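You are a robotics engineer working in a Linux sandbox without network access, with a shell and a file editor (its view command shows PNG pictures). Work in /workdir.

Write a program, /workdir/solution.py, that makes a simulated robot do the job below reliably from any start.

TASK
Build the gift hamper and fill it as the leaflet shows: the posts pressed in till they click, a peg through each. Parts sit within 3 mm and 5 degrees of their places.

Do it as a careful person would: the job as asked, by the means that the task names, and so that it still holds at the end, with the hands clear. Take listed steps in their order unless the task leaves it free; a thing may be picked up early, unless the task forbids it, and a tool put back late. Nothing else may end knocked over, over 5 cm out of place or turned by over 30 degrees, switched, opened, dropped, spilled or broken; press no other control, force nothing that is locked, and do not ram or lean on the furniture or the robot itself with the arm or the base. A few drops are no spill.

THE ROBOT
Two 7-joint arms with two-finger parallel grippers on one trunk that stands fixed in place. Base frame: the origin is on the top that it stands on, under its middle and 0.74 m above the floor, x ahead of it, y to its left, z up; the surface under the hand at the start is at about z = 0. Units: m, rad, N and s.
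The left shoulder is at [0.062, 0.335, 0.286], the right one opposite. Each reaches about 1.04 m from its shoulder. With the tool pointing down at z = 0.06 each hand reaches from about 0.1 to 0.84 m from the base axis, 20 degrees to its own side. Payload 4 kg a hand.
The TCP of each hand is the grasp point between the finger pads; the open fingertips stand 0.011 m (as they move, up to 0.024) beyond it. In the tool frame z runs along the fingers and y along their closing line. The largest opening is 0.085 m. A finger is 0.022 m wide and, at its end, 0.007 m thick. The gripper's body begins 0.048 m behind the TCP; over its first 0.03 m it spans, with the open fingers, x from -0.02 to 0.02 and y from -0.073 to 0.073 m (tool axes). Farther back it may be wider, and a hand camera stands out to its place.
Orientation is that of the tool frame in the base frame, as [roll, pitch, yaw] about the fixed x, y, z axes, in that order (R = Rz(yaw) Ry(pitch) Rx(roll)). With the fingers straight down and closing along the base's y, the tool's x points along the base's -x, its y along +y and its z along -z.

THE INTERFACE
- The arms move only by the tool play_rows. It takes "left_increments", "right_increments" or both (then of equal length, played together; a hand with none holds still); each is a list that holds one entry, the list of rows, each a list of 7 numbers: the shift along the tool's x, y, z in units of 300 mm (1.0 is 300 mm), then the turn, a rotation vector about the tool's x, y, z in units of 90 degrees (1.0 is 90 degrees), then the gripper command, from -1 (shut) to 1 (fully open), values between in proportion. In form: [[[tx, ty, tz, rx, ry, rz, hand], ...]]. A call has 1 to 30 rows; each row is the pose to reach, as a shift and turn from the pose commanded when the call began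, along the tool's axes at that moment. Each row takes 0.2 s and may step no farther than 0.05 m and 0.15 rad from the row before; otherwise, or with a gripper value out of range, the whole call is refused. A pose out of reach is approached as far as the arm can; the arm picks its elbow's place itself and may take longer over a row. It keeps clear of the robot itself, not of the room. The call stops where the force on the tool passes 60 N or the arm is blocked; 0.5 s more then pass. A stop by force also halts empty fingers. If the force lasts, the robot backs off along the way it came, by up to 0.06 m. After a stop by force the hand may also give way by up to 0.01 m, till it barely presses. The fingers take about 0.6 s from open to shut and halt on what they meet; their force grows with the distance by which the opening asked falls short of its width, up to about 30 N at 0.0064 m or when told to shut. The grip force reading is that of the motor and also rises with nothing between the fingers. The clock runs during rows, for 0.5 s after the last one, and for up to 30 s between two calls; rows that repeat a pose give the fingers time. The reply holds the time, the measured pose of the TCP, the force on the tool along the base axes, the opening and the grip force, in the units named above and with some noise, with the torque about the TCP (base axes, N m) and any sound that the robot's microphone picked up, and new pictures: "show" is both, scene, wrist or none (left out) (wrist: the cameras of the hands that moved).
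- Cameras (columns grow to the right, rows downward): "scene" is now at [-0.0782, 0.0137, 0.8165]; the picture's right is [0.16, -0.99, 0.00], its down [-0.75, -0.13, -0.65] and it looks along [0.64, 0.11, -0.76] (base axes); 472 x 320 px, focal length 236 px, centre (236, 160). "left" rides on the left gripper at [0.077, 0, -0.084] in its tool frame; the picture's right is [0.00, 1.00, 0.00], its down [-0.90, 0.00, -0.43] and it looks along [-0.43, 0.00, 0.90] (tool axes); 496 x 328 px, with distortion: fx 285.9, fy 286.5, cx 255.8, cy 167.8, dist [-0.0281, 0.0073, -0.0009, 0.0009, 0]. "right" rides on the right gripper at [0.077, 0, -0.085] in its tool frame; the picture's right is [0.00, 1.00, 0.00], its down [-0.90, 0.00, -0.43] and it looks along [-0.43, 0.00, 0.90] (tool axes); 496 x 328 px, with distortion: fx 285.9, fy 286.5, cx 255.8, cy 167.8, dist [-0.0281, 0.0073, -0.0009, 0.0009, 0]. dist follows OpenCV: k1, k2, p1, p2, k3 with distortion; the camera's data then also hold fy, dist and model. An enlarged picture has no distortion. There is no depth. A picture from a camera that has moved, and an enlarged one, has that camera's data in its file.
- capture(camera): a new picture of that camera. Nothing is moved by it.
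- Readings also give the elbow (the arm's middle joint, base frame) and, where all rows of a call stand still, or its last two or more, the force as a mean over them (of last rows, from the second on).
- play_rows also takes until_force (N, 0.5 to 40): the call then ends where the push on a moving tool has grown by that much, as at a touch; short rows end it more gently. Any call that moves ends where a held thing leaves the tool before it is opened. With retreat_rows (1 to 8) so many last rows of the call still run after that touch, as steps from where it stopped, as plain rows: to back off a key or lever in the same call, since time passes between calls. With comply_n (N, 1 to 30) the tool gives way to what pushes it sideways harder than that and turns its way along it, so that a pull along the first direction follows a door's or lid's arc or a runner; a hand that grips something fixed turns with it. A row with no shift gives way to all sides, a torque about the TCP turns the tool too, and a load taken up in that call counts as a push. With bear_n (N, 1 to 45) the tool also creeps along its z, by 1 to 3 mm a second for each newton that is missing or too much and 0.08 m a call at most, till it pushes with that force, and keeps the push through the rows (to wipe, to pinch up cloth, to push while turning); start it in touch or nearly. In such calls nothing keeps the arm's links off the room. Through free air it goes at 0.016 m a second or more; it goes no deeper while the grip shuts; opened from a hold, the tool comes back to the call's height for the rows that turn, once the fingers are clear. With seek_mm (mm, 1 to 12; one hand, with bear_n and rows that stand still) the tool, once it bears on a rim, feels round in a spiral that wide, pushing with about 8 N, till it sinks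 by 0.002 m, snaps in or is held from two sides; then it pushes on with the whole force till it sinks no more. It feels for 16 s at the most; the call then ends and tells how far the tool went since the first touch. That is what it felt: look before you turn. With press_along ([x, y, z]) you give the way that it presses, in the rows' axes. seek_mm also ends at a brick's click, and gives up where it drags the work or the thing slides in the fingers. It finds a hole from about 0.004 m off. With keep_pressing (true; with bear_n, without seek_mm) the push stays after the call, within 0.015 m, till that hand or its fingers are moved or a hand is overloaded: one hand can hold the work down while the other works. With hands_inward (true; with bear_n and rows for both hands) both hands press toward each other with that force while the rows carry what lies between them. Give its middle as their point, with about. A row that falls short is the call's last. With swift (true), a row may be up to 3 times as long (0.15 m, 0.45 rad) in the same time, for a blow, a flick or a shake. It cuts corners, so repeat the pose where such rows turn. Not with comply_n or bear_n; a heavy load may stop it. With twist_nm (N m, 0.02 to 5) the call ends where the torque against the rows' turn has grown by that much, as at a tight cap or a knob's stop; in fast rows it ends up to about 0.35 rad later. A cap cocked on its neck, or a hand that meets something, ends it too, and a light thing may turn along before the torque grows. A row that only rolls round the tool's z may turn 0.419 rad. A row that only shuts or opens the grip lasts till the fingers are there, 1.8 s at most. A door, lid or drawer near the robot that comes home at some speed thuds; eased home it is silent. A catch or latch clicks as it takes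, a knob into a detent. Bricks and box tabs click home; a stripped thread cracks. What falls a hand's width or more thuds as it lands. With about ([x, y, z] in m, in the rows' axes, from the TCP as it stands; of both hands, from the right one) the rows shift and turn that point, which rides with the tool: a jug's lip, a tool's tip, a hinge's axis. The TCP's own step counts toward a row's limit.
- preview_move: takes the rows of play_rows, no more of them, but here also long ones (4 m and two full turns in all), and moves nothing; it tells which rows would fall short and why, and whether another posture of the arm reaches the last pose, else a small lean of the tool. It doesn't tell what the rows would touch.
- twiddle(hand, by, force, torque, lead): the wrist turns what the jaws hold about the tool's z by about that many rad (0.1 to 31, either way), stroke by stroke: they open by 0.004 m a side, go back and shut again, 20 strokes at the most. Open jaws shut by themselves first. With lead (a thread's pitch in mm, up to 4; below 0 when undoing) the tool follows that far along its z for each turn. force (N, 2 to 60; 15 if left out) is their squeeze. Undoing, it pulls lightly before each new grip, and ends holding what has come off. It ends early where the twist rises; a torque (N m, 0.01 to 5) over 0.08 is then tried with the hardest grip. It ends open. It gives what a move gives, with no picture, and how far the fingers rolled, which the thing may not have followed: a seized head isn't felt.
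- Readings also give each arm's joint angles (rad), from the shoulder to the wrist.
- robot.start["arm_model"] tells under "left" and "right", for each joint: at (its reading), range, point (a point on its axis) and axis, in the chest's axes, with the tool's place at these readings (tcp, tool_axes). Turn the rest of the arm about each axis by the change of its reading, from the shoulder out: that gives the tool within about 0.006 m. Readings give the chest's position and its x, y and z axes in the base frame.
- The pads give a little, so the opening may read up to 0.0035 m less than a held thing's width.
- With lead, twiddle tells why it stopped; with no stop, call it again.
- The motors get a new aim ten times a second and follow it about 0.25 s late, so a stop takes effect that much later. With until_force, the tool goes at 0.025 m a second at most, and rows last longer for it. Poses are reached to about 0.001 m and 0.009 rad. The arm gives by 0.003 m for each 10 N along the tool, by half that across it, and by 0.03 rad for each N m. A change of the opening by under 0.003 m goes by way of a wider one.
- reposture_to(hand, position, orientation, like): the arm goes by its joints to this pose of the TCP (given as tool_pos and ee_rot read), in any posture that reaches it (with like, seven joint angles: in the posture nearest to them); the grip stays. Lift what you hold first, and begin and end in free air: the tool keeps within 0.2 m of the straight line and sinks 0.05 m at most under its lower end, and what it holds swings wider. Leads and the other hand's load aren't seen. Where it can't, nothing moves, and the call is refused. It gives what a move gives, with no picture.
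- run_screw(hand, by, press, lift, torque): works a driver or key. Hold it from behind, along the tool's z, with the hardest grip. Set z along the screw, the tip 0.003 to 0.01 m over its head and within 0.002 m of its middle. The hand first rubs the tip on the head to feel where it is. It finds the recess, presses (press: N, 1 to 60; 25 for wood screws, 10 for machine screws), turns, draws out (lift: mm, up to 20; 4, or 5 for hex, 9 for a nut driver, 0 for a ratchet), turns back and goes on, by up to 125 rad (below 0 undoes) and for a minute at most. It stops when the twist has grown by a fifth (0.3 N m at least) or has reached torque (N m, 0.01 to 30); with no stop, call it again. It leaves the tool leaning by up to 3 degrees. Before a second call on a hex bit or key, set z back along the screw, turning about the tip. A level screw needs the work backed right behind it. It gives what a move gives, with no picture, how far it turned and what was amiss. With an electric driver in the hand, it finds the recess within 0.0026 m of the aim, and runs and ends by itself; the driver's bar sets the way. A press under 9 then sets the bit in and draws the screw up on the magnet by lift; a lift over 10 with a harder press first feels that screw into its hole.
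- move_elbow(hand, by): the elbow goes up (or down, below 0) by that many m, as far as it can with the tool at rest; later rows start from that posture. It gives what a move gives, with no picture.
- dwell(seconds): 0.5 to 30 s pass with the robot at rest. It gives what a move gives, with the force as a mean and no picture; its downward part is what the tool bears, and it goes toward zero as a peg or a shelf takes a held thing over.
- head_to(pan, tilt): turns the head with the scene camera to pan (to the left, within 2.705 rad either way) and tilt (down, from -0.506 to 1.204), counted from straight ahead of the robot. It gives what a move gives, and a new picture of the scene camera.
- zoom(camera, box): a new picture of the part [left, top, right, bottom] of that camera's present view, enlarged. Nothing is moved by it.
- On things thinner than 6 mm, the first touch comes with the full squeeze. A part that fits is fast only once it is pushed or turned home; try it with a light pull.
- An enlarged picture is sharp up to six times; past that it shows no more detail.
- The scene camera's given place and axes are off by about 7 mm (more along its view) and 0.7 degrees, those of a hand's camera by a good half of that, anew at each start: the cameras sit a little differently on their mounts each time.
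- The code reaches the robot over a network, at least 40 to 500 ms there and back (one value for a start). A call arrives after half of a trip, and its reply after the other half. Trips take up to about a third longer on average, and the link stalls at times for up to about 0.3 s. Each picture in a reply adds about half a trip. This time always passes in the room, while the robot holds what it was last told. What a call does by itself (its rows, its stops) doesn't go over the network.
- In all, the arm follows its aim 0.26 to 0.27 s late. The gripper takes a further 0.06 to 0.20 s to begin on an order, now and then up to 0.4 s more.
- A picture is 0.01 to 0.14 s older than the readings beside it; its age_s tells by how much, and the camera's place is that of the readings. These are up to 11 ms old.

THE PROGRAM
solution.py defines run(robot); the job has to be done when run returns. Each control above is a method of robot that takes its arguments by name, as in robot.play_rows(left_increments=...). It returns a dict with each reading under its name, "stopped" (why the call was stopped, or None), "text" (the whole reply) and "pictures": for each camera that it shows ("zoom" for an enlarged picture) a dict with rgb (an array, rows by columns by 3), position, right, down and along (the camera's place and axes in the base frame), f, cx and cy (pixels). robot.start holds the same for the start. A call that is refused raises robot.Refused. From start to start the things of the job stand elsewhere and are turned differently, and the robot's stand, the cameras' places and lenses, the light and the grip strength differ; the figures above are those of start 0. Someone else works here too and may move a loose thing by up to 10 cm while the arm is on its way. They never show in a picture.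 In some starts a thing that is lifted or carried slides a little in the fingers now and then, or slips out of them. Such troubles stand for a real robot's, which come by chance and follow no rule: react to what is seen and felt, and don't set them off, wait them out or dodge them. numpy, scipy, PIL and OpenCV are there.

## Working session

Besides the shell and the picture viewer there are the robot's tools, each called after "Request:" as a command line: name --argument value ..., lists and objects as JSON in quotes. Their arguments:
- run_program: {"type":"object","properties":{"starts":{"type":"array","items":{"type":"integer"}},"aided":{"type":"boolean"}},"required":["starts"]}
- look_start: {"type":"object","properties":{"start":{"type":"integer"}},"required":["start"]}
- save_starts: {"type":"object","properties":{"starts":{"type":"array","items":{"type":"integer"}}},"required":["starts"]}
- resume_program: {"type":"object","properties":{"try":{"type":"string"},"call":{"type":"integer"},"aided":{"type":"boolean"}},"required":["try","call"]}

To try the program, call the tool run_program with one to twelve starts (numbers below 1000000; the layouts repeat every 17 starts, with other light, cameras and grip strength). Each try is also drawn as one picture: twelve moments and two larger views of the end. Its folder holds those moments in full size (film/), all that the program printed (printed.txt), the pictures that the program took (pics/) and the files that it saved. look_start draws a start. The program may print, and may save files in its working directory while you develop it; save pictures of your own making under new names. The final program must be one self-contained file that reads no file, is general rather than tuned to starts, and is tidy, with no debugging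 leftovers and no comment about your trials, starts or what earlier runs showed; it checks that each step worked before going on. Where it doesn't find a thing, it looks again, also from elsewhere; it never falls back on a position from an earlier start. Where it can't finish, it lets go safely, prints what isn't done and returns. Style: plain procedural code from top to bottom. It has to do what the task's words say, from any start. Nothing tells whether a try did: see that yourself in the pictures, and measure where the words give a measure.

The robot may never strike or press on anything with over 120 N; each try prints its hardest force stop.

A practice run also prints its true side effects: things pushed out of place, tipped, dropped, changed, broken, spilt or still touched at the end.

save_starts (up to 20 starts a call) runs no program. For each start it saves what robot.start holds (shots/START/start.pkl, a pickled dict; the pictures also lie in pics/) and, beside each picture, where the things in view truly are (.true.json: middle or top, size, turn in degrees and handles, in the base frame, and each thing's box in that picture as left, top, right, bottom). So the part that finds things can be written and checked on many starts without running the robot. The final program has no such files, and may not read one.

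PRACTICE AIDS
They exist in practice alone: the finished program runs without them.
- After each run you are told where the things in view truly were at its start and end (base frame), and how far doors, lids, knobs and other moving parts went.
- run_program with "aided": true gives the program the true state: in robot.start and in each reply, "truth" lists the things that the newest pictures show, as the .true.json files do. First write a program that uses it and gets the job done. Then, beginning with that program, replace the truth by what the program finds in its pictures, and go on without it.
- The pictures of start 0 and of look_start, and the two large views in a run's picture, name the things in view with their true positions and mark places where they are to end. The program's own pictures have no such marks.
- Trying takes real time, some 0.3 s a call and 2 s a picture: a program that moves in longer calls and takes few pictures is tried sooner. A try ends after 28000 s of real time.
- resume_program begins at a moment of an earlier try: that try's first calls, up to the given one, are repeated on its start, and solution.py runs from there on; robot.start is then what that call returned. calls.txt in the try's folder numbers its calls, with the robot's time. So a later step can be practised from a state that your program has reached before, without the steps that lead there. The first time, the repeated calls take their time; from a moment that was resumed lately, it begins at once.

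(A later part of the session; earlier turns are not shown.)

```bash
cd /workdir; cat src/70_sight.py src/80_handle.py
```

```text
# ---------------------------------------------------------------- keeping track of the parts

LARGE = ("plinth", "deep tray", "shallow tray", "lid", "rack", "rail", "post", "red bar", "green bar", "blue bar")
SMALL = ("dark jar", "pale jar", "peg")
OUTSIDE = ("plinth", "deep tray", "shallow tray", "lid", "post", "rail")  # what shows of the hamper
LOOKOUTS = ([("right", pointing_down((0.58, y, 0.34), 0, 0.38)) for y in (0.0, -0.28)]
            + [("left", pointing_down((0.58, y, 0.34), 0, 0.38)) for y in (0.52, 0.26)],
            [("right", pointing_down((0.6, y, 0.25), 0, 0.25)) for y in (-0.38, -0.14)]
            + [("left", pointing_down((0.6, y, 0.25), 0, 0.25)) for y in (0.6, 0.38, 0.12)])


def first_survey(robot):
    """Looks the table over, finds the parts, and finds how the cameras sit on the hands."""
    find_stands(as_view("scene", robot.start["pictures"]["scene"]))
    views = []
    for hand, place in LOOKOUTS[0][2], LOOKOUTS[0][0]:
        repose(robot, hand, place)
    for hand, place in LOOKOUTS[0]:
        follow(robot, hand, line(tool(hand), place) + [place])
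        views.append(look(robot, hand))
    for view in views[::2]:
        read_mat(view)
        seat_camera(view)
    detect(views, LARGE)
    found = [part for part in STATE["parts"] if part["pose"] is not None and part["kind"] in LARGE]
    for part, place in zip(found, fit_mounts([(part["kind"], part["pose"]) for part in found], views)):
        part["pose"] = place
    detect(views, SMALL)
    detect_dividers(views)
    STATE["working"] = "left"


def survey(robot, lookouts):
    """Looks the table over again: forgets what is no longer there, and seeks what is missing."""
    views = []
    for hand, place in lookouts:
        travel(robot, hand, place)
        set_opening(robot, hand, FULL_OPENING)
        views.append(look(robot, hand))
    for part in STATE["parts"]:
        if part["pose"] is not None and not part["built"] and part["kind"] != "stand":
            if any(visible(part["kind"], part["pose"], view, scenery(part)) > 0.5 for view in views):
                if judge(part["kind"], part["pose"], views, scenery(part))[1] < 0.15:
                    part["pose"] = None
    if built():
        find_hamper(views)
    detect(views, LARGE)
    detect(views, SMALL)
    detect_dividers(views)


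def seen_well(kind, place, support, view, others):
    return support > 0.55 or support > 0.35 and colour_match(kind, place, view, others) > 0.4


def sight(robot, hand, part, spread):
    """Measures a loose part anew; it counts as missing if it is not there."""
    kind, others = part["kind"], scenery(part)
    view = look(robot, hand, (kind, part["pose"]))
    place, support = fit(kind, part["pose"], [view], level(spread, 10 * spread), others)
    if not seen_well(kind, place, support, view, others):
        part["pose"] = None
        raise Setback(f"the {kind} is not where it was")
    part["pose"] = place


def fit_simply(kind, place, view, spreads, others, frame=None):
    """The fit with the narrowest of the spreads, unless a wider one explains the picture clearly better."""
    best = None, -1, False
    for spread in spreads:
        found, support = fit(kind, place, [view], spread, others, frame)
        if support > best[1] + 0.07:
            best = found, support, spread is not spreads[0]
    return best


def sight_load(robot, hand):
    """Measures how the part lies in the fingers; returns the picture, with the part masked."""
    view, kind = look(robot, hand), STATE[hand]["held"]["kind"]
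    bare = {**view, "blockers": view["blockers"][:1]}
    pads = view["tool"] @ pose((0, 0, tip_length(reading(hand, "opening")) - 0.007))
    swing_of = 0.5 if "divider" in kind else 15  # a divider is seen on edge, which hides its swing
    spreads = [(0.0007, 0.0004, 0.0004, 0.004, 0.005, 0.004)] + [
        (slide, 0.0004, slide, 0.008, swing_of * slide, 0.006) for slide in (0.002, 0.006)]
    place, support, slid = fit_simply(kind, view["tool"] @ STATE[hand]["settled"], bare, spreads, scenery(), pads)
    if not seen_well(kind, place, support, bare, []):
        raise Setback(f"the {kind} does not lie in the fingers as it should")
    STATE[hand]["in hand"] = inverse(view["tool"]) @ place
    if slid:
        STATE[hand]["settled"] = STATE[hand]["in hand"]
    view["blockers"] = blockers(hand, view["tool"])
    view["clear"] = cv2.erode(unexplained(view, []), np.ones((7, 7)))
    return view


def built(*kinds):
    return [part for part in STATE["parts"] if part["built"] and (part["kind"] in kinds or not kinds)]


def hamper():
    return built("plinth")[0]["pose"]


def put_hamper(place):
    for part in built():
        part["pose"] = place @ part["seat"]


def add_to_hamper(part, seat):
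    """Notes the part as built in, and draws the hamper's shape anew."""
    part.update(built=True, seat=seat)
    put_hamper(hamper())
    pieces = [(SHAPES[piece["kind"]], piece["seat"]) for piece in built(*OUTSIDE)]
    boxes = np.concatenate([np.sort(apply(at, model["boxes"]), 1) for model, at in pieces])
    SHAPES["hamper"] = {"boxes": boxes, "corners": corners(boxes.min((0, 1)), boxes.max((0, 1))),
                        **{key: np.concatenate([apply(at, model[key]) for model, at in pieces])
                           for key in ("points", "skin")},
                        **{key: np.concatenate([model[key] @ at[:3, :3].T for model, at in pieces])
                           for key in ("tangents", "outward")}}


def level_hamper():
    return flat(*hamper()[:2, 3], 0, yaw_of(hamper()))


def find_hamper(views):
    """Seeks the hamper round its last place, if it is no longer there."""
    view = max(views, key=lambda view: visible("hamper", hamper(), view) - apart(view["tool"], hamper())[0])
    others = scenery(*built(*OUTSIDE))
    place, support = fit("hamper", level_hamper(), [view], level(0.004, 0.03), others)
    if support < 0.6:
        shifts = np.linspace(-0.1, 0.1, 9)
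        starts = [moved(level_hamper(), (x, y, 0)) @ flat(0, 0, 0, yaw)
                  for x in shifts for y in shifts for yaw in (-0.25, 0, 0.25)]
        fits = [fit("hamper", start, [view], level(0.01, 0.09)) for start in starts if visible("hamper", start, view) > 0.6]
        place, support = max(fits + [(place, support)], key=lambda result: result[1])
    if support > 0.45:
        put_hamper(place)


def sight_hamper(views, spread):
    """Measures the hamper anew as a whole."""
    place, support = fit("hamper", level_hamper(), views, (spread, spread, 0.0005, 0.002, 0.002, 6 * spread),
                         scenery(*built(*OUTSIDE)))
    if support < 0.55:
        raise Setback("the hamper is not where it was")
    put_hamper(place)


def overview(robot, hand, target):
    """A picture of the hamper from over a pose of the hand, or as little turned from it as the arm allows."""
    for turn in (0, 0.5, -0.5, 1, -1, np.pi / 2, -np.pi / 2, np.pi):
        place = hamper() @ flat(0, 0, 0, turn) @ inverse(hamper()) @ target @ pose((0.025, 0, 0))
        place = lifted(hand, place, max(target[2, 3] + 0.1, 0.2))
        if reachable(hand, place) is not None and clearance(place, tool_boxes(FULL_OPENING), scenery()) > 0.01:
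            travel(robot, hand, place)
            set_opening(robot, hand, FULL_OPENING)
            return look(robot, hand, ("hamper", hamper()), ("hamper", raised(hamper(), 0.06)))
    raise Setback("the arm cannot look at the hamper")


def sight_seat(views, job):
    """Where the step's part has to go, by the very parts that it goes into."""
    mates = built(job["mate"])
    if job["kind"] == "peg":
        mates = [min(mates, key=lambda mate: apart(mate["seat"], job["seat"])[0])]
    spread = (0.0007, 0.0007, 0.0004, 0.001, 0.001, 0.005)
    places = [fit(mate["kind"], mate["pose"], views, spread, scenery(mate))[0] for mate in mates]
    if job["kind"] == "rail":
        first, second = (apply(place, POST_TOP) for place in places)
        way = (second - first) * np.sign((second - first) @ hamper()[:3, 0])
        return flat(*(first + second)[:2] / 2, (hamper() @ job["seat"])[2, 3], np.arctan2(way[1], way[0]))
    return places[0] @ inverse(mates[0]["seat"]) @ job["seat"]


def sight_seated(robot, hand, part, job, target):
    """Measures a part that was let go in its seat; returns how far its farthest corner is from its place."""
    kind = part["kind"]
    if "divider" in kind:
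        target = hamper() @ ACROSS @ inverse(hamper()) @ target
    view = overview(robot, hand, target)
    sight_hamper([view], 0.002)
    seat = hamper() @ job["seat"]
    bounds, others = SHAPES[kind]["corners"], scenery(part)
    place, support = fit(kind, seat, [view], (0.0015, 0.0015, 0.0003, 0.002, 0.002, 0.01), others)
    for start in seat, part["pose"]:
        amiss, backing = fit(kind, start, [view], (0.002, 0.002, 0.003, 0.03, 0.03, 0.02), others)
        if backing > support + 0.07 and (apply(amiss, bounds) - apply(seat, bounds))[:, 2].min() > -0.0015:
            place, support = amiss, backing
    if not seen_well(kind, place, support, view, others):
        part["pose"], part["last seen"] = None, part["pose"]
        raise Setback(f"the {kind} is not seen in its place")
    part["pose"] = place
    return norm(apply(place, bounds) - apply(seat, bounds), 1).max()


# ---------------------------------------------------------------- taking and putting down

def load_pose(hand):
    return tool(hand) @ STATE[hand]["in hand"]


def holding_at(hand, place):
    """The tool's pose that has the held part at this pose."""
    return place @ inverse(STATE[hand]["in hand"])


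def shift_to(robot, hand, target):
    follow(robot, hand, line(tool(hand), target, 0.015) + [target])


def line_up(robot, hand, target, points, tolerance, way=UP):
    """Moves to the target till these points of the tool's frame are in their places, seen along the way."""
    for attempt in range(10):
        shift_to(robot, hand, between(tool(hand), target, 0.7 if attempt else 1))
        miss = norm(np.cross(apply(tool(hand), points) - apply(target, points), way), 1).max()
        if miss < tolerance * (1 + attempt / 6):
            break


def feel(robot, hand, shift, force, step=0.002):
    """Moves by the shift, gently, till it meets this force; tells whether it did."""
    rows = line(tool(hand), moved(tool(hand), shift), max(step, norm(shift) / 28))
    return bool(play(robot, hand, rows, until_force=force)["stopped"])


def seek(robot, hand, way, width=2):
    """Feels round on a rim till the held part sinks in."""
    along = (tool(hand)[:3, :3].T @ way).tolist()
    play(robot, hand, [tool(hand)] * 3, bear_n=8, press_along=along, seek_mm=width)


def grip(robot, part, plan):
    """Comes down on the part, measuring it on the way, and shuts the fingers on it."""
    hand, kind = plan["hand"], part["kind"]
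    part["pose"] = part["pose"] @ plan["turn"]
    set_opening(robot, hand, plan["opening"])
    travel(robot, hand, raised(part["pose"] @ plan["aim"], HOVER))
    sight(robot, hand, part, 0.004)
    tips = apply(part["pose"] @ plan["aim"], (0, 0, tip_length(plan["width"])))
    depth = min(0.03, apply(part["pose"], SHAPES[kind]["corners"])[:, 2].max() - tips[2] + 0.011)
    shift_to(robot, hand, raised(part["pose"] @ plan["aim"], depth))
    sight(robot, hand, part, 0.0015)
    aim = part["pose"] @ plan["aim"]
    line_up(robot, hand, raised(aim, depth), [(0, 0, 0.02), (0.04, 0, 0.02)], 0.0007)
    if feel(robot, hand, (aim - tool(hand))[2, 3] * UP, 5, 0.003):
        if (tool(hand) - aim)[2, 3] > 0.003:
            raise Setback(f"the fingers met something over the {kind}")
        shift_to(robot, hand, raised(tool(hand), 0.0008))
    set_opening(robot, hand, 0.0)
    if not -0.004 < reading(hand, "opening") - plan["width"] < 0.004 or reading(hand, "opening") < 0.002:
        set_opening(robot, hand, plan["opening"])
        raise Setback(f"the fingers did not close on the {kind}")
    in_hand = inverse(plan["pose"])
    in_hand[[0, 2], 3] += (inverse(tool(hand)) @ aim)[[0, 2], 3]
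    STATE[hand].update({"held": part, "in hand": in_hand, "settled": in_hand, "planned": in_hand, "width": plan["width"]})


def take(robot, part, plan):
    """Grips the part, lifts it and measures it in the hand."""
    hand = plan["hand"]
    grip(robot, part, plan)
    low, top = raised(tool(hand), 0.02), raised(part["pose"] @ plan["aim"], HOVER)
    follow(robot, hand, line(tool(hand), low, 0.007) + line(low, top, 0.015) + [top])
    sight_load(robot, hand)


def let_go(robot, hand):
    """Opens the fingers a little and draws the hand up and away."""
    part = STATE[hand]["held"]
    part["pose"], STATE[hand]["held"] = load_pose(hand), None
    set_opening(robot, hand, STATE[hand]["width"] + RELEASE)
    low, top = raised(tool(hand), 0.02), lifted(hand, tool(hand), tool(hand)[2, 3] + HOVER)
    follow(robot, hand, line(tool(hand), low, 0.01) + line(low, top, 0.02))


def set_down(robot, hand, spot):
    """Puts the held part down on the table, or back in the rack."""
    part = STATE[hand]["held"]
    travel(robot, hand, raised(holding_at(hand, spot), 0.04))
    try:
        sight_load(robot, hand)
        height = 0.011
    except Setback:
        height = 0.04
    points = apply(STATE[hand]["in hand"], SHAPES[part["kind"]]["corners"])
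    line_up(robot, hand, raised(holding_at(hand, spot), height), points, 0.0004 if "divider" in part["kind"] else 0.002)
    feel(robot, hand, -(height + 0.002) * UP, 3, 0.0015)
    if "divider" in part["kind"] and (load_pose(hand) - spot)[2, 3] > 0.003:
        seek(robot, hand, -UP, 3)
    let_go(robot, hand)
    part["pose"] = spot


def put_aside(robot, hand):
    """Sets the held part down where it came from, or else on a free spot."""
    part, others = STATE[hand]["held"], scenery()
    kind, grasp = part["kind"], {"pose": inverse(STATE[hand]["in hand"]), "width": STATE[hand]["width"]}
    spots = [part["pose"]] * (not on_hamper(part)) + free_spots(kind, load_pose(hand), others)
    for spot, turn in itertools.product(spots, turns_of(kind)):
        if put_cost(hand, kind, [raised(spot @ turn, 0.002)], grasp, others) < 3:
            return set_down(robot, hand, spot @ turn)
    raise Setback(f"there is no room to put the {kind} down")


def on_hamper(part):
    return clearance(part["pose"], SHAPES[part["kind"]]["boxes"], [("hamper", hamper())]) < 0.003 < part["pose"][2, 3]


# ---------------------------------------------------------------- seating

def goals_of(job):
    """The poses through which the part is led at the end, in the base frame."""
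    seat, way = raised(hamper() @ job["seat"], job["drop"]), hamper()[:3, :3] @ job["along"]
    return [seat] if job["along"][2] else [moved(seat, -way * part * job["way"]) for part in (1, 0.5, 0)]


def aim_at_seat(robot, hand, job, views):
    """Brings the held part just before its seat; returns the seat's pose."""
    kind, way = job["kind"], hamper()[:3, :3] @ job["along"]
    before = pose(-way * (job["way"] + 0.0015))
    for move, height in ((travel, 0.035), (shift_to, 0.003)):
        if np.any(np.array(apart(STATE[hand]["in hand"], STATE[hand]["planned"])) > (0.004, 0.06)):
            grasp = {"pose": inverse(STATE[hand]["in hand"]), "width": STATE[hand]["width"]}
            if put_cost(hand, kind, [raised(goal, 0.001) for goal in goals_of(job)], grasp, scenery()) == np.inf:
                raise Setback(f"the {kind} has slid too far in the fingers")
        move(robot, hand, raised(holding_at(hand, before @ hamper() @ job["seat"]), height))
        views = views + [sight_load(robot, hand)]
    sight_hamper(views, 0.001)
    seat = sight_seat(views, job)
    points = apply(STATE[hand]["in hand"], SHAPES[kind]["corners"])
    tolerance = 0.0007 if "jar" in kind or "bar" in kind or kind == "peg" else 0.0004
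    line_up(robot, hand, holding_at(hand, before @ seat), points, tolerance, way)
    return seat


def way_left(hand, job, seat):
    """How far the held part still is from where it is to be let go."""
    return (seat - load_pose(hand))[:3, 3] @ hamper()[:3, :3] @ job["along"] - job["drop"]


def enter(robot, hand, job, seat, may_seek):
    """Pushes the held part a little way past the rim; tells whether it went in."""
    way, rim = hamper()[:3, :3] @ job["along"], job["way"] - job["drop"]
    feel(robot, hand, way * (way_left(hand, job, seat) - rim + 0.0035), 3, 0.001)
    early = way_left(hand, job, seat) - rim
    if early > -0.0015 and may_seek:
        seek(robot, hand, way)
    if way_left(hand, job, seat) - rim < min(early, 0) - 0.0015 or early < -0.0015:
        return True
    if 0.001 < early < 0.012:  # met so soon, the part has slid down in the fingers
        STATE[hand]["settled"] = inverse(tool(hand)) @ moved(load_pose(hand), early * way)
    return False


def push_home(robot, hand, job, seat):
    """Pushes the held part on till it is in its seat or is stopped."""
    kind, way = job["kind"], hamper()[:3, :3] @ job["along"]
    beyond = 0 if job["drop"] or kind == "peg" else 0.0015
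    for attempt in range(4 if kind in ("peg", "rail", "post") else 1):
        if attempt % 2:
            seek(robot, hand, way)
        feel(robot, hand, way * (way_left(hand, job, seat) + beyond), 3.5 if "divider" in kind else 6)
        if way_left(hand, job, seat) < (0.004 if kind == "post" else 0.0015):
            break


def seat_part(robot, hand, job, views):
    """Brings the held part into its seat and lets go; tells whether it was felt to get all the way."""
    kind, way = job["kind"], hamper()[:3, :3] @ job["along"]
    for attempt in range(5):
        seat = aim_at_seat(robot, hand, job, views)
        start = tool(hand)
        if enter(robot, hand, job, seat, attempt > 1):
            push_home(robot, hand, job, seat)
            # Drawn back, a divider that has caught in its grooves would lift the tray.
            if way_left(hand, job, seat) < (0.006 if kind == "post" else 0.01) or "divider" in kind:
                break
        elif attempt > 2 and job["way"] < 0.01:
            break  # a tray or the lid is safe on the rim, and can be taken from there afresh
        shift_to(robot, hand, moved(tool(hand), way * ((start - tool(hand))[:3, 3] @ way - 0.008)))
    else:
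        raise Setback(f"the {kind} did not go in")
    if kind == "post" and not STATE["clicked"]:
        feel(robot, hand, way * 0.01, 28, 0.001)
    home = way_left(hand, job, seat) < 0.0015
    let_go(robot, hand)
    return home


def press_on(robot, point, yaws, force, travel_most):
    """Presses down on a point with the shut fingertips, by so far at most; returns the height that they got to."""
    options = [(effort(hand, raised(target, 0.008), 0.0, scenery()) + 3 * lean, hand, target)
               for hand in HANDS for yaw in yaws for lean in (0, 0.15, 0.3)
               for target in [pointing_down(point, yaw, lean) @ pose((0, 0, -tip_length(0.0)))]]
    cost, hand, target = min(options, key=lambda option: option[0])
    if cost == np.inf:
        raise Setback("no hand can press there")
    set_opening(robot, hand, 0.0)
    travel(robot, hand, raised(target, 0.03))
    line_up(robot, hand, raised(target, 0.008), [(0, 0, 0.02)], 0.0008)
    feel(robot, hand, -0.008 * UP - travel_most * UP, force, 0.001)
    reached = point[2] + (tool(hand) - target)[2, 3]
    shift_to(robot, hand, raised(target, 0.03))
    return reached


def press_down(robot, part, job):
    """Presses a divider or the rail down at its middle, where that cannot cock it."""
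    seat, top = hamper() @ job["seat"], SHAPES[part["kind"]]["corners"].max(0) * UP
    above = max(0, (apply(part["pose"], top) - apply(seat, top))[2])
    yaws = yaw_of(seat) + np.array([0, np.pi])
    part["pose"] = raised(seat, above)
    reached = press_on(robot, apply(part["pose"], top), yaws, 10, above + 0.002)
    part["pose"] = raised(seat, max(0, reached - apply(seat, top)[2]))


def centre_peg(robot, part, job):
    """Grips a peg that is in its hole once more, and slides it to the middle."""
    seat, way = hamper() @ job["seat"], hamper()[:3, 0]
    plan = best_plan("peg", part["pose"], [part["pose"], seat], scenery(part), turns=[np.eye(4)])
    if plan is None:
        raise Setback("the peg cannot be gripped again")
    grip(robot, part, plan)
    feel(robot, plan["hand"], way * ((seat - load_pose(plan["hand"]))[:3, 3] @ way), 15, 0.001)
    let_go(robot, plan["hand"])


def click_home(robot, part, job):
    """Presses on the post's top, unless it has clicked already."""
    if not STATE["clicked"]:
        reached = press_on(robot, apply(part["pose"], POST_TOP), yaw_of(hamper()) + np.arange(4) * np.pi / 2, 35, 0.016)
        if not STATE["clicked"] and reached > apply(job["seat"], POST_TOP)[2] + 0.001:
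            raise Setback("the post did not click home")
```

```bash
cd /workdir; cat src/90_main.py; cat dev/tail.py; cat mk.sh dev/off.py dev/show.py dev/lg.sh
```

```text
# ---------------------------------------------------------------- the job

TRIES = 6


def loose(kind):
    return [part for part in STATE["parts"] if part["kind"] == kind and not part["built"] and part["pose"] is not None]


def take_off(robot, part):
    """Lifts a part that sits amiss off the hamper, and puts it on the table."""
    plan = best_plan(part["kind"], part["pose"], [part["pose"]], scenery(part))
    if plan is None:
        raise Setback(f"the {part['kind']} cannot be lifted off the hamper")
    take(robot, part, plan)
    put_aside(robot, plan["hand"])


def choose(robot, job):
    """A part for the step and the plan to take it by; it is first moved on the table if that helps."""
    kind, goals = job["kind"], goals_of(job)
    for part in loose(kind):
        if on_hamper(part):
            take_off(robot, part)
    if not loose(kind):
        raise Setback(f"no {kind} was found")
    sways = (0, 0.04, -0.04, 0.08, -0.08) if "divider" in kind else (0,)
    plans = [(part, best_plan(kind, part["pose"], goals, scenery(part), sways)) for part in loose(kind)]
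    part, plan = min(plans, key=lambda option: option[1]["cost"] if option[1] else 99 + option[0]["pose"][0, 3])
    if (plan is None or plan["cost"] > 2) and "divider" not in kind:
        spot, first = best_detour(kind, part["pose"], goals, scenery(part), plan["cost"] - 1 if plan else 20)
        if first:
            take(robot, part, first)
            set_down(robot, first["hand"], spot)
            plan = best_plan(kind, part["pose"], goals, scenery(part))
    if plan is None:
        raise Setback(f"no way was found to take the {kind}")
    return part, plan


def do_step(robot, job):
    """Fetches the step's part, seats it, and checks that it sits in its place."""
    part, plan = choose(robot, job)
    hand, target = plan["hand"], goals_of(job)[0] @ plan["pose"]
    views = [overview(robot, hand, target)]
    sight_hamper(views, 0.003)
    take(robot, part, plan)
    STATE["clicked"] = False
    kind, home = job["kind"], seat_part(robot, hand, job, views)
    for attempt in range(4):
        if (attempt or not home) and ("divider" in kind or kind == "rail"):
            press_down(robot, part, job)
        elif attempt and kind == "peg":
            centre_peg(robot, part, job)
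        elif attempt:
            break
        miss = sight_seated(robot, hand, part, job, target)
        if kind == "post":
            click_home(robot, part, job)
        if kind == "post" or miss < (0.0018 if kind == "peg" else 0.004 if "bar" in kind else 0.003):
            return add_to_hamper(part, job["seat"])
    raise Setback(f"the {kind} does not sit in its place")


def recover(robot, attempt):
    """Empties the hands and looks the table over again, each time from other places."""
    for hand in HANDS:
        if STATE[hand]["held"]:
            put_aside(robot, hand)
    survey(robot, LOOKOUTS[attempt % 2])


def begin(robot):
    """Finds the parts and takes the plinth as the hamper's base."""
    read_arms(robot.start)
    take_reply(robot.start)
    read_cameras(robot.start)
    STATE["parts"] = [{"kind": kind, "pose": None, "built": False}
                      for kind in ["plinth", "rack"] + [job["kind"] for job in STEPS]]
    first_survey(robot)
    if missing_parts():
        survey(robot, LOOKOUTS[1])
    plinth = STATE["parts"][0]
    if plinth["pose"] is None:
        raise Setback("the plinth was not found")
    if plinth["pose"][:2, 0] @ (-1, 1) < 0:
        plinth["pose"] = plinth["pose"] @ HALF_TURNS[1]
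    add_to_hamper(plinth, np.eye(4))


def persist(robot, job):
    """Tries a step till it has worked; tells whether it has."""
    for attempt in range(TRIES):
        try:
            if attempt:
                recover(robot, attempt - 1)
            do_step(robot, job)
            return True
        except (Setback, robot.Refused) as setback:
            print(f"Setback with the {job['kind']}: {setback}.")
    return False


def withdraw(robot):
    """Puts down what the hands still hold, and takes them away from the work."""
    for hand in HANDS:
        try:
            if STATE[hand]["held"]:
                put_aside(robot, hand)
            if STATE["working"] == hand:
                travel(robot, hand, PARKED[hand])
        except (Setback, robot.Refused) as setback:
            print(f"The {hand} hand could not withdraw: {setback}.")


def run(robot):
    STATE["working"] = None
    to_do = list(STEPS)
    try:
        begin(robot)
        while to_do and persist(robot, to_do[0]):
            to_do.pop(0)
    except (Setback, robot.Refused) as setback:
        print(f"The work could not begin: {setback}.")
    withdraw(robot)
    print("Not done: " + ", ".join(job["kind"] for job in to_do) + "." if to_do else "The hamper is built and filled.")


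# ================= development instrumentation
import pickle, traceback, time as _time
np.set_printoptions(suppress=True, linewidth=220)
_LOG = open("log.txt", "w"); _FITS = []; _N = [0]; _VIEWS = {}; _SNAP = {}; _CALLS = []
def L(*a): print(*a, file=_LOG, flush=True)
def V6(d): return f"{(d[:3,3]*1000).round(2)} {(turn_of(d)*1000).round(1)}"
class _Proxy:
    def __init__(s, r): s.r = r; s.start = r.start; s.Refused = r.Refused
    def __getattr__(s, name):
        def f(**k):
            h = k.get("hand") or k.get("camera") or ("left" if "left_increments" in k else "right")
            try: r = getattr(s.r, name)(**k)
            except s.r.Refused as e:
                L("   REFUSED", name, e); raise
            _N[0] += 1
            if name in ("zoom", "capture"): L(f"   #{_N[0]} {name} {h} {k.get('box')}"); return r
            rows = k.get(h + "_increments", [[]])[0]
            extra = [l for l in r["text"].split("\n") if l and not l.startswith(("left_", "right_", "chest", "head", "time", "left joints", "right joints"))]
            extra = [l.replace("the force on the tool changed by as much as was asked; the commanded pose now lies on the row's line, as far along as the tool got", "UF") for l in extra]
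            _CALLS.append((name, k, {a: b for a, b in r.items() if a not in ("pictures", "text")}))
            opts = {a: (np.round(b, 2).tolist()) for a, b in k.items() if "incre" not in a and a not in ("hand", "like", "position", "orientation", "show")}
            if h in HANDS:
              L(f"   #{_N[0]} t={r['time']:.0f} {h[0]} n={len(rows)}", opts or "", (np.array(r[h+'_tool_pos'])*1000).round(1), "F", r[h+"_force"], "T", r[h+"_ft_torque"], f"o={r[h+'_opening']*1000:.1f}/{r[h+'_grasp_force']:.0f} j3={r[h+'_joint angles'][2]:.2f}", *extra)
            return r
        return f
_look = look
def look(robot, hand, *things):
    v = _look(robot, hand, *things); v["n"] = _N[0]
    _VIEWS[v["n"]] = {k: (x.astype(np.uint8) if k == "image" else x) for k, x in v.items()}
    return v
_fit = fit; _QUIET = [0]
def fit(kind, place, views, spread, others=(), frame=None):
    p, su = _fit(kind, place, views, spread, others, frame)
    if not _QUIET[0] and "n" in views[0]:
        cm = colour_match(kind, p, views[0], list(others)) if "colour" in SHAPES[kind] else 1
        L(f"  fit[{len(_FITS)}] {kind} v{[v['n'] for v in views]} su={su:.2f} col={cm:.2f} d={V6(inverse(place) @ p)} at {(p[:3,3]*1000).round(1)}")
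        _FITS.append(dict(kind=kind, start=place, pose=p, views=[v["n"] for v in views], blockers=[v["blockers"] for v in views], others=list(others), spread=spread, frame=frame, shape=SHAPES[kind] if kind == "hamper" else None))
    return p, su
def _quiet(f):
    def g(*a, **k):
        _QUIET[0] += 1
        try: return f(*a, **k)
        finally: _QUIET[0] -= 1
    return g
detect, detect_dividers, fit_mounts, seat_camera, judge, find_hamper = map(_quiet, (detect, detect_dividers, fit_mounts, seat_camera, judge, find_hamper))
def _traced(f):
    def g(*a, **k):
        L(" >", f.__name__, *[x["kind"] for x in a if isinstance(x, dict) and "kind" in x],
          *[f"{x['hand']} cost={x['cost']:.1f} open={x['opening']*1000:.0f} grasp={V6(x['pose'])}" for x in a if isinstance(x, dict) and "aim" in x])
        try: return f(*a, **k)
        except Setback as e:
            L(" ! SETBACK in", f.__name__, e); raise
    return g
for _n in ("take", "seat_part", "set_down", "let_go", "survey", "recover", "enter", "push_home", "aim_at_seat", "press_down", "centre_peg", "press_on", "take_off", "put_aside", "choose", "overview", "click_home", "withdraw"):
    if _n in globals(): globals()[_n] = _traced(globals()[_n])
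_line_up = line_up
def line_up(robot, hand, target, *a):
    _line_up(robot, hand, target, *a)
    L("  lined up", V6(inverse(target) @ tool(hand)))
_sight_seated = sight_seated
def sight_seated(robot, hand, part, job, target):
    m = _sight_seated(robot, hand, part, job, target)
    L(f" SEATED {part['kind']} miss={m*1000:.1f}", V6(inverse(hamper() @ job["seat"]) @ part["pose"])); return m
_sight_load = sight_load
def sight_load(robot, hand):
    b = STATE[hand]["in hand"]; v = _sight_load(robot, hand)
    L(f" LOAD moved {apart(b, STATE[hand]['in hand'])[0]*1000:.1f}mm {apart(b, STATE[hand]['in hand'])[1]*1000:.0f}mrad", V6(inverse(b) @ STATE[hand]["in hand"])); return v
_survey = survey
def survey(robot, lookouts):
    L("  missing before", [p["kind"] for p in missing_parts()])
    _survey(robot, lookouts)
    L("  missing after", [p["kind"] for p in missing_parts()])
_do_step = do_step
def do_step(robot, job):
    n = [j is job for j in ALL_STEPS].index(True)
    L(f"STEP {n} {job['kind']} call {_N[0]} cpu {_time.process_time():.0f}")
    _SNAP.setdefault(n, (_N[0], pickle.dumps({k: v for k, v in STATE.items() if k != "reply"})))
    return _do_step(robot, job)
ALL_STEPS = list(STEPS)
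_run = run
def run(robot):
    robot = _Proxy(robot)
    try:
        dev_run(robot) if "dev_run" in globals() else _run(robot)
    except Exception:
        L(traceback.format_exc()); print(traceback.format_exc()[-100:])
    L("END call", _N[0], "cpu", _time.process_time())
    pickle.dump(dict(calls=_CALLS, fits=_FITS, views=_VIEWS, snap=_SNAP, state={k: v for k, v in STATE.items() if k != "reply"}), open("log.pkl", "wb"))
#!/bin/bash
cd /workdir; cat src/*.py "$@" > solution.py; python3 -m py_compile solution.py
import pickle,glob,sys,time
for f in sorted(glob.glob('/workdir/src/*.py')): exec(compile(open(f).read(),f,'exec'))
np.set_printoptions(suppress=True,linewidth=200)
NAMES={'hamper plinth':'plinth','deep hamper tray':'deep tray','shallow hamper tray':'shallow tray','long notched divider':'long divider','short notched divider':'short divider','plain divider':'plain divider','small dark honey jar':'dark jar','small pale honey jar':'pale jar','red tea bar':'red bar','green tea bar':'green bar','blue tea bar':'blue bar','hamper lid':'lid','bamboo peg':'peg','hamper handle rail':'rail'}
def truepose(t):
    k=NAMES.get(t['name'],t['name'])
    return k,flat(t['centre'][0],t['centre'][1],t['foot_top_z'][0],np.radians(t['yaw']+(90 if 'bar' in k else 0)))
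def oldview(h,pic):
    v=as_view(h,pic)
    if 'dist' in pic:
        lens,plain=(np.array([[pic["f"],0,v['middle'][0]],[0,f,v['middle'][1]],[0,0,1]]) for f in (pic["fy"],pic["f"]))
        v['image']=cv2.undistort(v['image'],lens,np.array(pic["dist"]),None,plain)
    v['blockers']=blockers(h,v['tool']);return v
def load(s,run='010'):
    D=pickle.load(open(f'/workdir/runs/{run}_start{s}/log.pkl','rb'))
    read_arms(D['start']);take_reply(D['start']);read_cameras(D['start']);STATE['start']=D['start']
    for l in D['log']: l['view']=oldview(l['h'],l['pic'])
    return D['log'],[truepose(t) for t in D['truth']]
def overlay(view,parts,k=2,others=(),col=(255,0,255)):
    im=cv2.resize(np.clip(view['image'],0,255).astype(np.uint8)[...,::-1],None,fx=k,fy=k,interpolation=cv2.INTER_CUBIC)
    for i,(kind,p) in enumerate(parts):
        s=edge_samples(kind,p,view,list(others)+[q for j,q in enumerate(parts) if j!=i])
        for u in s['at']: cv2.circle(im,tuple(np.rint(((u+0.5)*k-0.5)*16).astype(int).tolist()),8,col,-1,cv2.LINE_AA,4)
    return im
# usage: show.py run out k fit[:viewindex] ...
exec(open('/workdir/dev/off.py').read())
run,k=sys.argv[1],float(sys.argv[2]);D=pickle.load(open(f'/workdir/runs/{run}/log.pkl','rb'));STATE.update(D['state'])
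ims=[]
for a in sys.argv[3:]:
    if a[0]=='v':
        v=D['views'][int(a[1:])];ims.append(cv2.resize(v['image'][...,::-1],None,fx=k,fy=k,interpolation=cv2.INTER_CUBIC));continue
    n,_,j=a.partition(':');j=int(j or 0);f=D['fits'][int(n)]
    v={**D['views'][f['views'][j]],'blockers':f['blockers'][j]};v['image']=v['image'].astype(np.float32)
    if f['shape'] is not None: SHAPES['hamper']=f['shape']
    ims.append(overlay(v,[(f['kind'],f['pose'])],k,f['others']))
c=2 if len(ims)>1 and k>1 else min(3,len(ims))
while len(ims)%c: ims.append(ims[0]*0)
ims=[cv2.resize(i,ims[0].shape[1::-1]) for i in ims]
cv2.imwrite('/workdir/pics/a.png',np.vstack([np.hstack(ims[i:i+c]) for i in range(0,len(ims),c)]))
#!/bin/bash
# lg.sh run from_call to_call [width]: the log between two calls, without the simple fits
awk -v a=$2 -v b=$3 '/^ +#[0-9]+/{n=substr($1,2)+0} n>=a&&n<=b' /workdir/runs/$1/log.txt | grep -v zoom | sed "s/ j3=[-0-9.]*//; s/  */ /g; s/'until_force'/uf/; s/; the commanded pose is now the measured one//" | cut -c1-${4:-190}
```

```bash
cd /workdir; cat dev/ins.py; python3 dev/ins.py divider runs/017_start{4,8,10,12,13} 2>&1 | cut -c1-170 | head -150
```

```text
# ins.py kindword runs... : the calls of slide_in for such parts
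import sys,re
for run in sys.argv[2:]:
    on=False;out=[]
    for l in open(f'/workdir/runs/{run}/log.txt'):
        if '> enter' in l:
            on=re.search(sys.argv[1],l) is not None
            if on: out.append(f"\n{run[-7:]} {l.split('enter')[1].strip()}:")
        elif l.startswith(' >') and 'push_home' not in l or l.startswith('STEP'): on=False
        elif on and '#' in l and 'zoom' not in l:
            m=re.search(r'\[ *([-\d.]+) +([-\d.]+) +([-\d.]+) *\] F \[(.*?)\]',l)
            out.append(f" {'seek' if 'seek' in l else ''}{'*' if 'UF' in l else ''}z{m[3]}({m[4].replace(', ',',')})")
    print(''.join(out),end='')
Traceback (most recent call last):
  File "/workdir/dev/ins.py", line 5, in <module>
    for l in open(f'/workdir/runs/{run}/log.txt'):
             ~~~~^^^^^^^^^^^^^^^^^^^^^^^^^^^^^^^^
FileNotFoundError: [Errno 2] No such file or directory: '/workdir/runs/runs/017_start4/log.txt'
```

```bash
cd /workdir; python3 dev/ins.py divider 017_start{4,8,10,11,12,13,14,15} 2>&1 | cut -c1-220 | head -150; for s in 4 8 10 11 12 13 14 15; do echo "== $s"; grep -E "SEATED.*divider" runs/017_start$s/log.txt; done
```

```text
_start4 long divider: *z108.3(-0.4,0.7,0.5) z118.6(-0.1,0.1,-0.5)
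_start4 long divider: z106.6(0.7,-0.5,-1.1) *z59.4(-0.4,0.6,-0.7)
_start4 short divider: z106.6(0.4,0.1,2.6) z58.1(0.3,-0.3,2.1)
_start4 plain divider: *z141.3(1.0,-0.6,-0.4) z153.3(-0.5,-0.8,0.3)
_start4 plain divider: z138.4(0.5,0.6,-0.5) *z115.6(0.8,0.4,-0.6)
_start4 plain divider: z138.3(2.2,-0.4,-0.3) *z125.2(1.5,0.7,-0.4)
_start8 long divider: z104.8(-0.5,-0.1,-0.1) *z58.7(-1.1,0.2,0.8)
_start8 short divider: z105.9(-0.4,-1.8,-0.7) *z59.3(-0.1,1.5,0.8)
_start8 plain divider: z138.6(-0.3,-0.3,0.6) *z108.8(-0.8,0.4,0.9)
_start8 plain divider: z139.2(-0.2,-0.2,-0.3) *z109.9(-0.4,1.0,0.2)
start10 long divider: z105.9(-0.1,-1.2,1.7) *z97.(1.1,-2.2,1.9)
start10 long divider: z105.8(-0.4,0.0,0.1) z59.6(0.6,0.5,2.3)
start10 short divider: z106.1(0.7,0.0,-0.3) *z59.8(-0.2,0.3,0.5)
start10 plain divider: *z140.(0.5,0.0,0.4) z109.6(-0.7,-0.2,3.4)
start10 plain divider: *z141.(0.5,0.4,-0.4) z111.(-0.1,0.6,1.8)
start11 long divider: z104.9(-0.2,0.1,-0.2) z59.(-0.8,-0.2,1.9)
start11 short divider: *z107.(-1.3,0.0,0.3) *z107.(-0.2,-0.1,0.6)
start11 plain divider: z138.4(-0.5,0.6,-1.4) *z110.1(0.2,-0.3,0.2)
start11 plain divider: z139.1(-0.5,-0.4,0.1) z110.5(-0.1,-0.3,2.6)
start12 long divider: z105.3(1.9,1.0,0.3) *z91.2(1.9,0.0,-1.3)
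start12 short divider: z106.1(1.3,-1.0,-0.9) *z58.8(-0.2,-0.6,0.9)
start12 plain divider: *z139.8(-0.3,0.5,0.3) *z135.8(-0.1,-0.1,-0.3)
start13 long divider: *z107.6(0.0,0.3,0.5) z118.(-0.6,0.1,-0.4)
start13 long divider: z104.8(0.3,-0.2,0.6) *z75.1(0.9,0.4,-1.2)
start13 short divider: z100.3(4.0,-1.4,2.6) *z84.2(1.9,0.1,-2.1)
start13 plain divider: z135.3(0.8,0.3,-0.6) *z110.4(1.0,0.2,0.6)
start13 plain divider: z140.8(-0.7,-1.7,0.9) *z111.6(0.4,-0.6,0.4)
start14 long divider: z106.(0.5,-1.4,0.0) *z99.8(1.4,-0.4,-0.5)
start14 short divider: z105.9(-0.5,0.0,-0.3) *z60.3(-0.2,-0.1,0.3)
start15 long divider: *z107.5(0.8,-0.5,0.3) z118.3(-0.6,0.7,-0.5)
start15 long divider: *z107.5(-0.1,0.3,0.6) z119.(-0.4,-0.6,-0.9)
start15 long divider: *z107.2(-1.2,0.4,-0.6) *z107.2(0.2,0.4,1.6)
start15 short divider: z106.(0.5,0.3,-0.3) *z59.3(-0.8,0.0,1.2)
start15 plain divider: *z140.(0.1,0.5,0.2) z149.(0.3,-0.5,0.7)
start15 plain divider: *z140.2(0.6,0.3,0.2) z148.9(0.9,0.0,0.1)
start15 plain divider: z136.4(2.7,-1.0,1.3) *z109.7(1.2,0.2,1.1)
start15 plain divider: z138.2(0.3,0.7,-0.9) z109.4(-0.4,0.0,1.9)
== 4
 SEATED long divider miss=0.6 [0.04 0.49 0.  ] [-0.1 -0.   0.9]
 SEATED short divider miss=0.7 [ 0.56 -0.43  0.  ] [ 0.   0.  -0.3]
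 SEATED plain divider miss=0.2 [0.18 0.06 0.  ] [0.  0.  0.8]
 SEATED plain divider miss=0.3 [-0.    0.02 -0.  ] [0.  0.1 4.4]
== 8
 SEATED long divider miss=0.4 [-0.06 -0.13 -0.  ] [ 0.  -0.1 -3.7]
 SEATED short divider miss=0.5 [ 0.04 -0.35 -0.01] [ 0.  -0.   1.9]
 SEATED plain divider miss=0.3 [ 0.   -0.19 -0.  ] [ 0.  -0.1  1.9]
 SEATED plain divider miss=0.4 [-0.3  -0.03 -0.  ] [-0.  -0.1  3.9]
== 10
 SEATED long divider miss=47.5 [ 0.22  1.28 40.98] [-22.2 -84.  -27.4]
 SEATED long divider miss=47.6 [ 0.98  1.36 40.11] [ 10.9 -97.4 -29.9]
 SEATED long divider miss=46.2 [ 0.24  1.55 39.8 ] [ 25.1 -83.2 -43.8]
 SEATED long divider miss=44.7 [ 0.53  0.95 38.11] [ 12.4 -85.7 -46. ]
 SEATED long divider miss=0.2 [-0.05 -0.02 -0.  ] [ 0.  -0.  -2.3]
 SEATED short divider miss=0.4 [0.28 0.14 0.  ] [-0.  -0.   1.4]
 SEATED plain divider miss=0.3 [-0.   -0.24 -0.  ] [ 0.   0.  -0.8]
 SEATED plain divider miss=0.5 [ 0.24  0.09 -0.  ] [-0.  -0.   6.4]
== 11
 SEATED long divider miss=0.7 [-0.52 -0.31  0.  ] [ 0.  -0.1 -1.2]
 SEATED short divider miss=2.4 [-0.46  2.3   0.05] [-0.1 -0.   0.7]
 SEATED plain divider miss=0.2 [-0.   -0.02  0.  ] [ 0.   0.1 -2.6]
 SEATED plain divider miss=0.4 [-0.31 -0.06  0.  ] [ 0.   0.  -3.8]
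== 12
 SEATED long divider miss=0.5 [ 0.28  0.11 -0.01] [-0.  -0.1 -4.3]
 SEATED short divider miss=0.4 [ 0.1  -0.39 -0.01] [ 0.  -0.  -0.2]
== 13
 SEATED long divider miss=0.2 [ 0.06  0.18 -0.01] [0.  0.  0.7]
 SEATED short divider miss=0.3 [ 0.11 -0.25 -0.01] [ 0.   0.  -1.3]
 SEATED plain divider miss=0.3 [-0.   -0.25 -0.  ] [ 0.   0.  -1.3]
 SEATED plain divider miss=0.5 [-0.39 -0.28 -0.  ] [ 0.  -0.   0.5]
== 14
 SEATED long divider miss=0.6 [ 0.3   0.34 -0.  ] [-0.1 -0.   2.5]
 SEATED short divider miss=0.9 [ 0.54 -0.61  0.01] [ 0.  -0.  -0.7]
== 15
 SEATED long divider miss=0.2 [-0.1  -0.07  0.  ] [0.  0.  1.9]
 SEATED short divider miss=0.3 [ 0.04 -0.27 -0.01] [ 0.   0.  -0.4]
 SEATED plain divider miss=0.2 [ 0.   -0.05  0.01] [ 0.  -0.   2.3]
 SEATED plain divider miss=0.3 [-0.16 -0.1   0.01] [ 0. -0.  2.]
```

```bash
cd /workdir; awk '/^STEP 8/{p=1} p' runs/017_start12/log.txt | grep -v zoom | sed "s/ j3=[-0-9.]*//; s/  */ /g; s/'until_force'/uf/" | cut -c1-200 | head -75
```

```text
STEP 8 plain divider call 259 cpu 54
 > choose plain divider
 > overview
 #260 t=466 l n=18 [597.8 90.6 209.3] F [-0.2, -0.1, -0.2] T [0.02, 0.0, 0.0] o=85.0/0
 fit[144] hamper v[261] su=0.83 col=1.00 d=[0.7 0.86 0.32] [-2.5 1. 3.3] at [571.6 115.1 0.3]
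 > take plain divider left cost=2.9 open=13 grasp=[ 0. 0. 35.] [ 0. 3141.6 0. ]
 #262 t=467 l n=1 [597.8 90.7 209.2] F [-1.2, 0.1, -0.1] T [0.0, 0.02, -0.02] o=12.3/0
 #263 t=472 l n=19 [756.3 104.8 99.9] F [0.2, 0.9, -0.6] T [-0.01, 0.01, 0.02] o=12.3/0
 fit[145] plain divider v[264] su=0.93 col=0.94 d=[0.31 0.03 0. ] [-0. 0. 3.5] at [759.5 103.7 5. ]
 #265 t=474 l n=4 [758.2 104.7 65. ] F [-0.6, 0.0, -0.3] T [-0.01, 0.03, 0.0] o=12.3/0
 fit[146] plain divider v[266] su=0.94 col=0.88 d=[ 0.07 -0.08 0. ] [-0. 0. -1.3] at [759.6 103.8 5. ]
 #267 t=475 l n=2 [757.3 103.4 64.9] F [-0.5, -0.5, 0.1] T [0.03, 0.03, -0.01] o=12.3/0
 #268 t=476 l n=2 [757.3 103.3 64.8] F [-0.2, 0.6, -0.4] T [0.03, -0.06, 0.01] o=12.3/0
 #269 t=477 l n=2 [757.3 103.3 64.8] F [0.0, -0.2, -0.2] T [0.02, 0.01, 0.0] o=12.3/0
 #270 t=478 l n=2 [757.3 104.1 65.2] F [0.2, 0.2, -0.5] T [0.01, 0.0, -0.02] o=12.3/0
 lined up [ 0.04 0.35 -0.31] [-3.4 -4.7 3.6]
 #271 t=481 l n=9 {uf: 5} [757.5 104.1 40.8] F [0.4, -0.3, 0.3] T [-0.02, 0.0, 0.01] o=12.3/0
 #272 t=482 l n=1 [757.4 104.1 41.3] F [-1.2, 0.1, 0.1] T [0.02, 0.03, -0.01] o=3.9/18
 #273 t=484 l n=7 [758.5 104. 101.1] F [-0.1, -0.3, -0.1] T [-0.02, -0.01, 0.02] o=3.9/18
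 fit[147] plain divider v[274] su=0.92 col=0.82 d=[-0.39 0.01 0.03] [ 0.7 0.3 -0.7] at [761.8 103.2 65. ]
 fit[148] plain divider v[274] su=0.92 col=0.81 d=[-0.76 0.01 0.86] [ 1.3 0. -1.2] at [761.7 102.9 65.8]
 fit[149] plain divider v[274] su=0.92 col=0.82 d=[-1.15 0.03 3.29] [ 0.1 0. -1.1] at [761.4 102.5 68.2]
 LOAD moved 0.4mm 1mrad [-0.39 0.01 0.03] [ 0.7 0.3 -0.7]
 > seat_part plain divider
 > aim_at_seat plain divider
 #275 t=489 l n=20 [569.4 89.5 178. ] F [-0.1, 0.2, 0.0] T [-0.03, -0.03, -0.03] o=3.9/18
 fit[150] plain divider v[276] su=0.86 col=0.80 d=[-0.12 0.02 0.04] [0.4 0.2 1.7] at [570. 90.5 142.2]
 fit[151] plain divider v[276] su=0.86 col=0.79 d=[-0.33 0.07 0.96] [0.5 0. 2.9] at [570.2 90.5 143.1]
 fit[152] plain divider v[276] su=0.87 col=0.81 d=[-0.87 0.09 3.91] [-1.2 0.1 2.9] at [570.7 90.5 146.1]
 LOAD moved 0.3mm 2mrad [0.26 0.01 0.01] [-0.3 -0. 2.5]
 #277 t=491 l n=4 [570.2 89.5 145.7] F [-0.7, -0.3, -1.0] T [-0.03, 0.01, 0.01] o=3.9/18
 fit[153] plain divider v[278] su=0.85 col=0.79 d=[-0.14 0.09 0.03] [ 0.8 0.2 -0.9] at [570.5 90.2 110.1]
 fit[154] plain divider v[278] su=0.87 col=0.79 d=[-0.37 0.09 0.98] [ 2.4 0. -1.5] at [570.8 90.2 111.1]
 fit[155] plain divider v[278] su=0.85 col=0.80 d=[-1.12 0.11 5.07] [ 1.1 0.1 -1.5] at [571.5 90.2 115.1]
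 LOAD moved 0.1mm 3mrad [-0.01 0.07 -0.01] [ 0.4 -0. -2.6]
 fit[156] hamper v[261, 276, 278] su=0.86 col=1.00 d=[-0.09 -0.74 0.25] [-8.5 1.7 1.7] at [572.3 115. 0.3]
 fit[157] shallow tray v[261, 276, 278] su=0.90 col=0.91 d=[ 0.01 0.19 -0.05] [ 1.9 0.1 -0.2] at [571.6 115.1 65.2]
 #279 t=493 l n=2 [573.2 88.7 143.4] F [0.4, 0.0, 0.3] T [-0.01, -0.01, 0.0] o=3.9/19
 #280 t=494 l n=2 [571.8 89.8 143.6] F [0.7, 0.0, -0.5] T [0.03, 0.0, -0.01] o=3.9/19
 lined up [-0.04 0.16 -0.02] [-0.7 -1.3 1.2]
 > enter plain divider
 #281 t=497 l n=6 {uf: 3} [572.2 89.8 139.8] F [-0.3, 0.5, 0.3] T [0.02, 0.01, 0.01] o=3.9/18 stopped in row 6 (left hand): UF
 > push_home plain divider
 #282 t=498 l n=16 {uf: 3.5} [573.2 89.6 135.8] F [-0.1, -0.1, -0.3] T [0.0, 0.02, 0.02] o=3.9/19 stopped in row 5 (left hand): UF
 > let_go
 #283 t=500 l n=1 [573.1 89.4 135.8] F [-0.7, -0.5, -0.1] T [0.01, -0.01, 0.04] o=8.1/0
 #284 t=501 l n=5 [572.8 89. 195. ] F [0.3, 0.6, -0.3] T [-0.02, -0.01, -0.02] o=8.1/0
 > press_down plain divider plain divider
 > press_on
 #285 t=502 l n=1 [573. 89.1 195. ] F [0.4, 0.2, -0.2] T [-0.04, 0.02, 0.0] o=0.2/17
 #286 t=504 l n=4 [572.6 90.4 179.9] F [0.5, 0.2, -0.8] T [0.0, -0.02, -0.01] o=0.2/18
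 #287 t=505 l n=3 [571.7 90.1 157. ] F [1.2, -0.2, 1.1] T [0.01, 0.05, -0.02] o=0.2/18
 lined up [-0.52 -0.26 -0.14] [-0.6 -3. 0.5]
 #288 t=510 l n=29 {uf: 10} [571.7 89.2 141. ] F [-0.1, -0.6, 0.7] T [-0.01, 0.02, 0.0] o=0.2/13 stopped in row 20 (left hand): UF
 #289 t=511 l n=4 [572. 90.2 178.9] F [1.4, 0.1, -0.4] T [0.0, 0.01, -0.03] o=0.2/18
 > overview
 #290 t=516 l n=18 [597.1 141.7 209.1] F [-0.3, -0.5, -0.3] T [0.0, 0.0, 0.0] o=0.2/18
 #291 t=517 l n=1 [597.1 141.7 209. ] F [-0.2, 0.9, 0.0] T [-0.01, 0.0, -0.01] o=85.3/0
 fit[158] hamper v[292] su=0.86 col=1.00 d=[-0.38 -0.26 -0.18] [-0.5 -0.1 -0.1] at [572.6 114.6 -0.2]
 fit[159] plain divider v[292] su=0.31 col=0.94 d=[0. 2.98 0.08] [-0.1 0. -0.1] at [573.4 86.4 73.9]
 fit[160] plain divider v[292] su=0.27 col=0.94 d=[0.21 3.18 4.65] [ -7. 24.5 -14.6] at [573.2 86.2 78.5]
 fit[161] plain divider v[292] su=0.37 col=0.93 d=[ 0.16 -0.54 -0.48] [ 7.3 78.5 -48.9] at [572.3 90.4 91.6]
 > recover
 missing before ['plain divider']
 > survey
 #293 t=522 l n=19 [500.3 598.7 340.2] F [-0.2, -0.2, -0.6] T [-0.02, -0.01, -0.03] o=85.3/0
 #294 t=527 r n=19 [579.4 0. 340.4] F [0.1, -0.5, 0.3] T [0.0, -0.03, -0.02] o=85.2/0
 #296 t=530 r n=12 [ 582. -276.1 339.4] F [-0.5, 0.0, 0.1] T [-0.02, 0.04, 0.02] o=85.2/0
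 #298 t=533 r n=9 [ 501.5 -449.9 339.5] F [0.9, -0.4, -0.2] T [-0.01, -0.02, 0.03] o=85.2/0
 #299 t=535 l n=7 [579.4 521.4 339.6] F [-0.4, 0.0, 0.3] T [-0.01, 0.0, 0.0] o=85.3/0
 #301 t=538 l n=11 [578.3 260.2 339.6] F [-0.7, 0.0, 0.2] T [0.0, 0.02, -0.01] o=85.3/0
 missing after ['plain divider']
STEP 8 plain divider call 302 cpu 61
 > choose plain divider
 ! SETBACK in choose no way was found to take the plain divider
```

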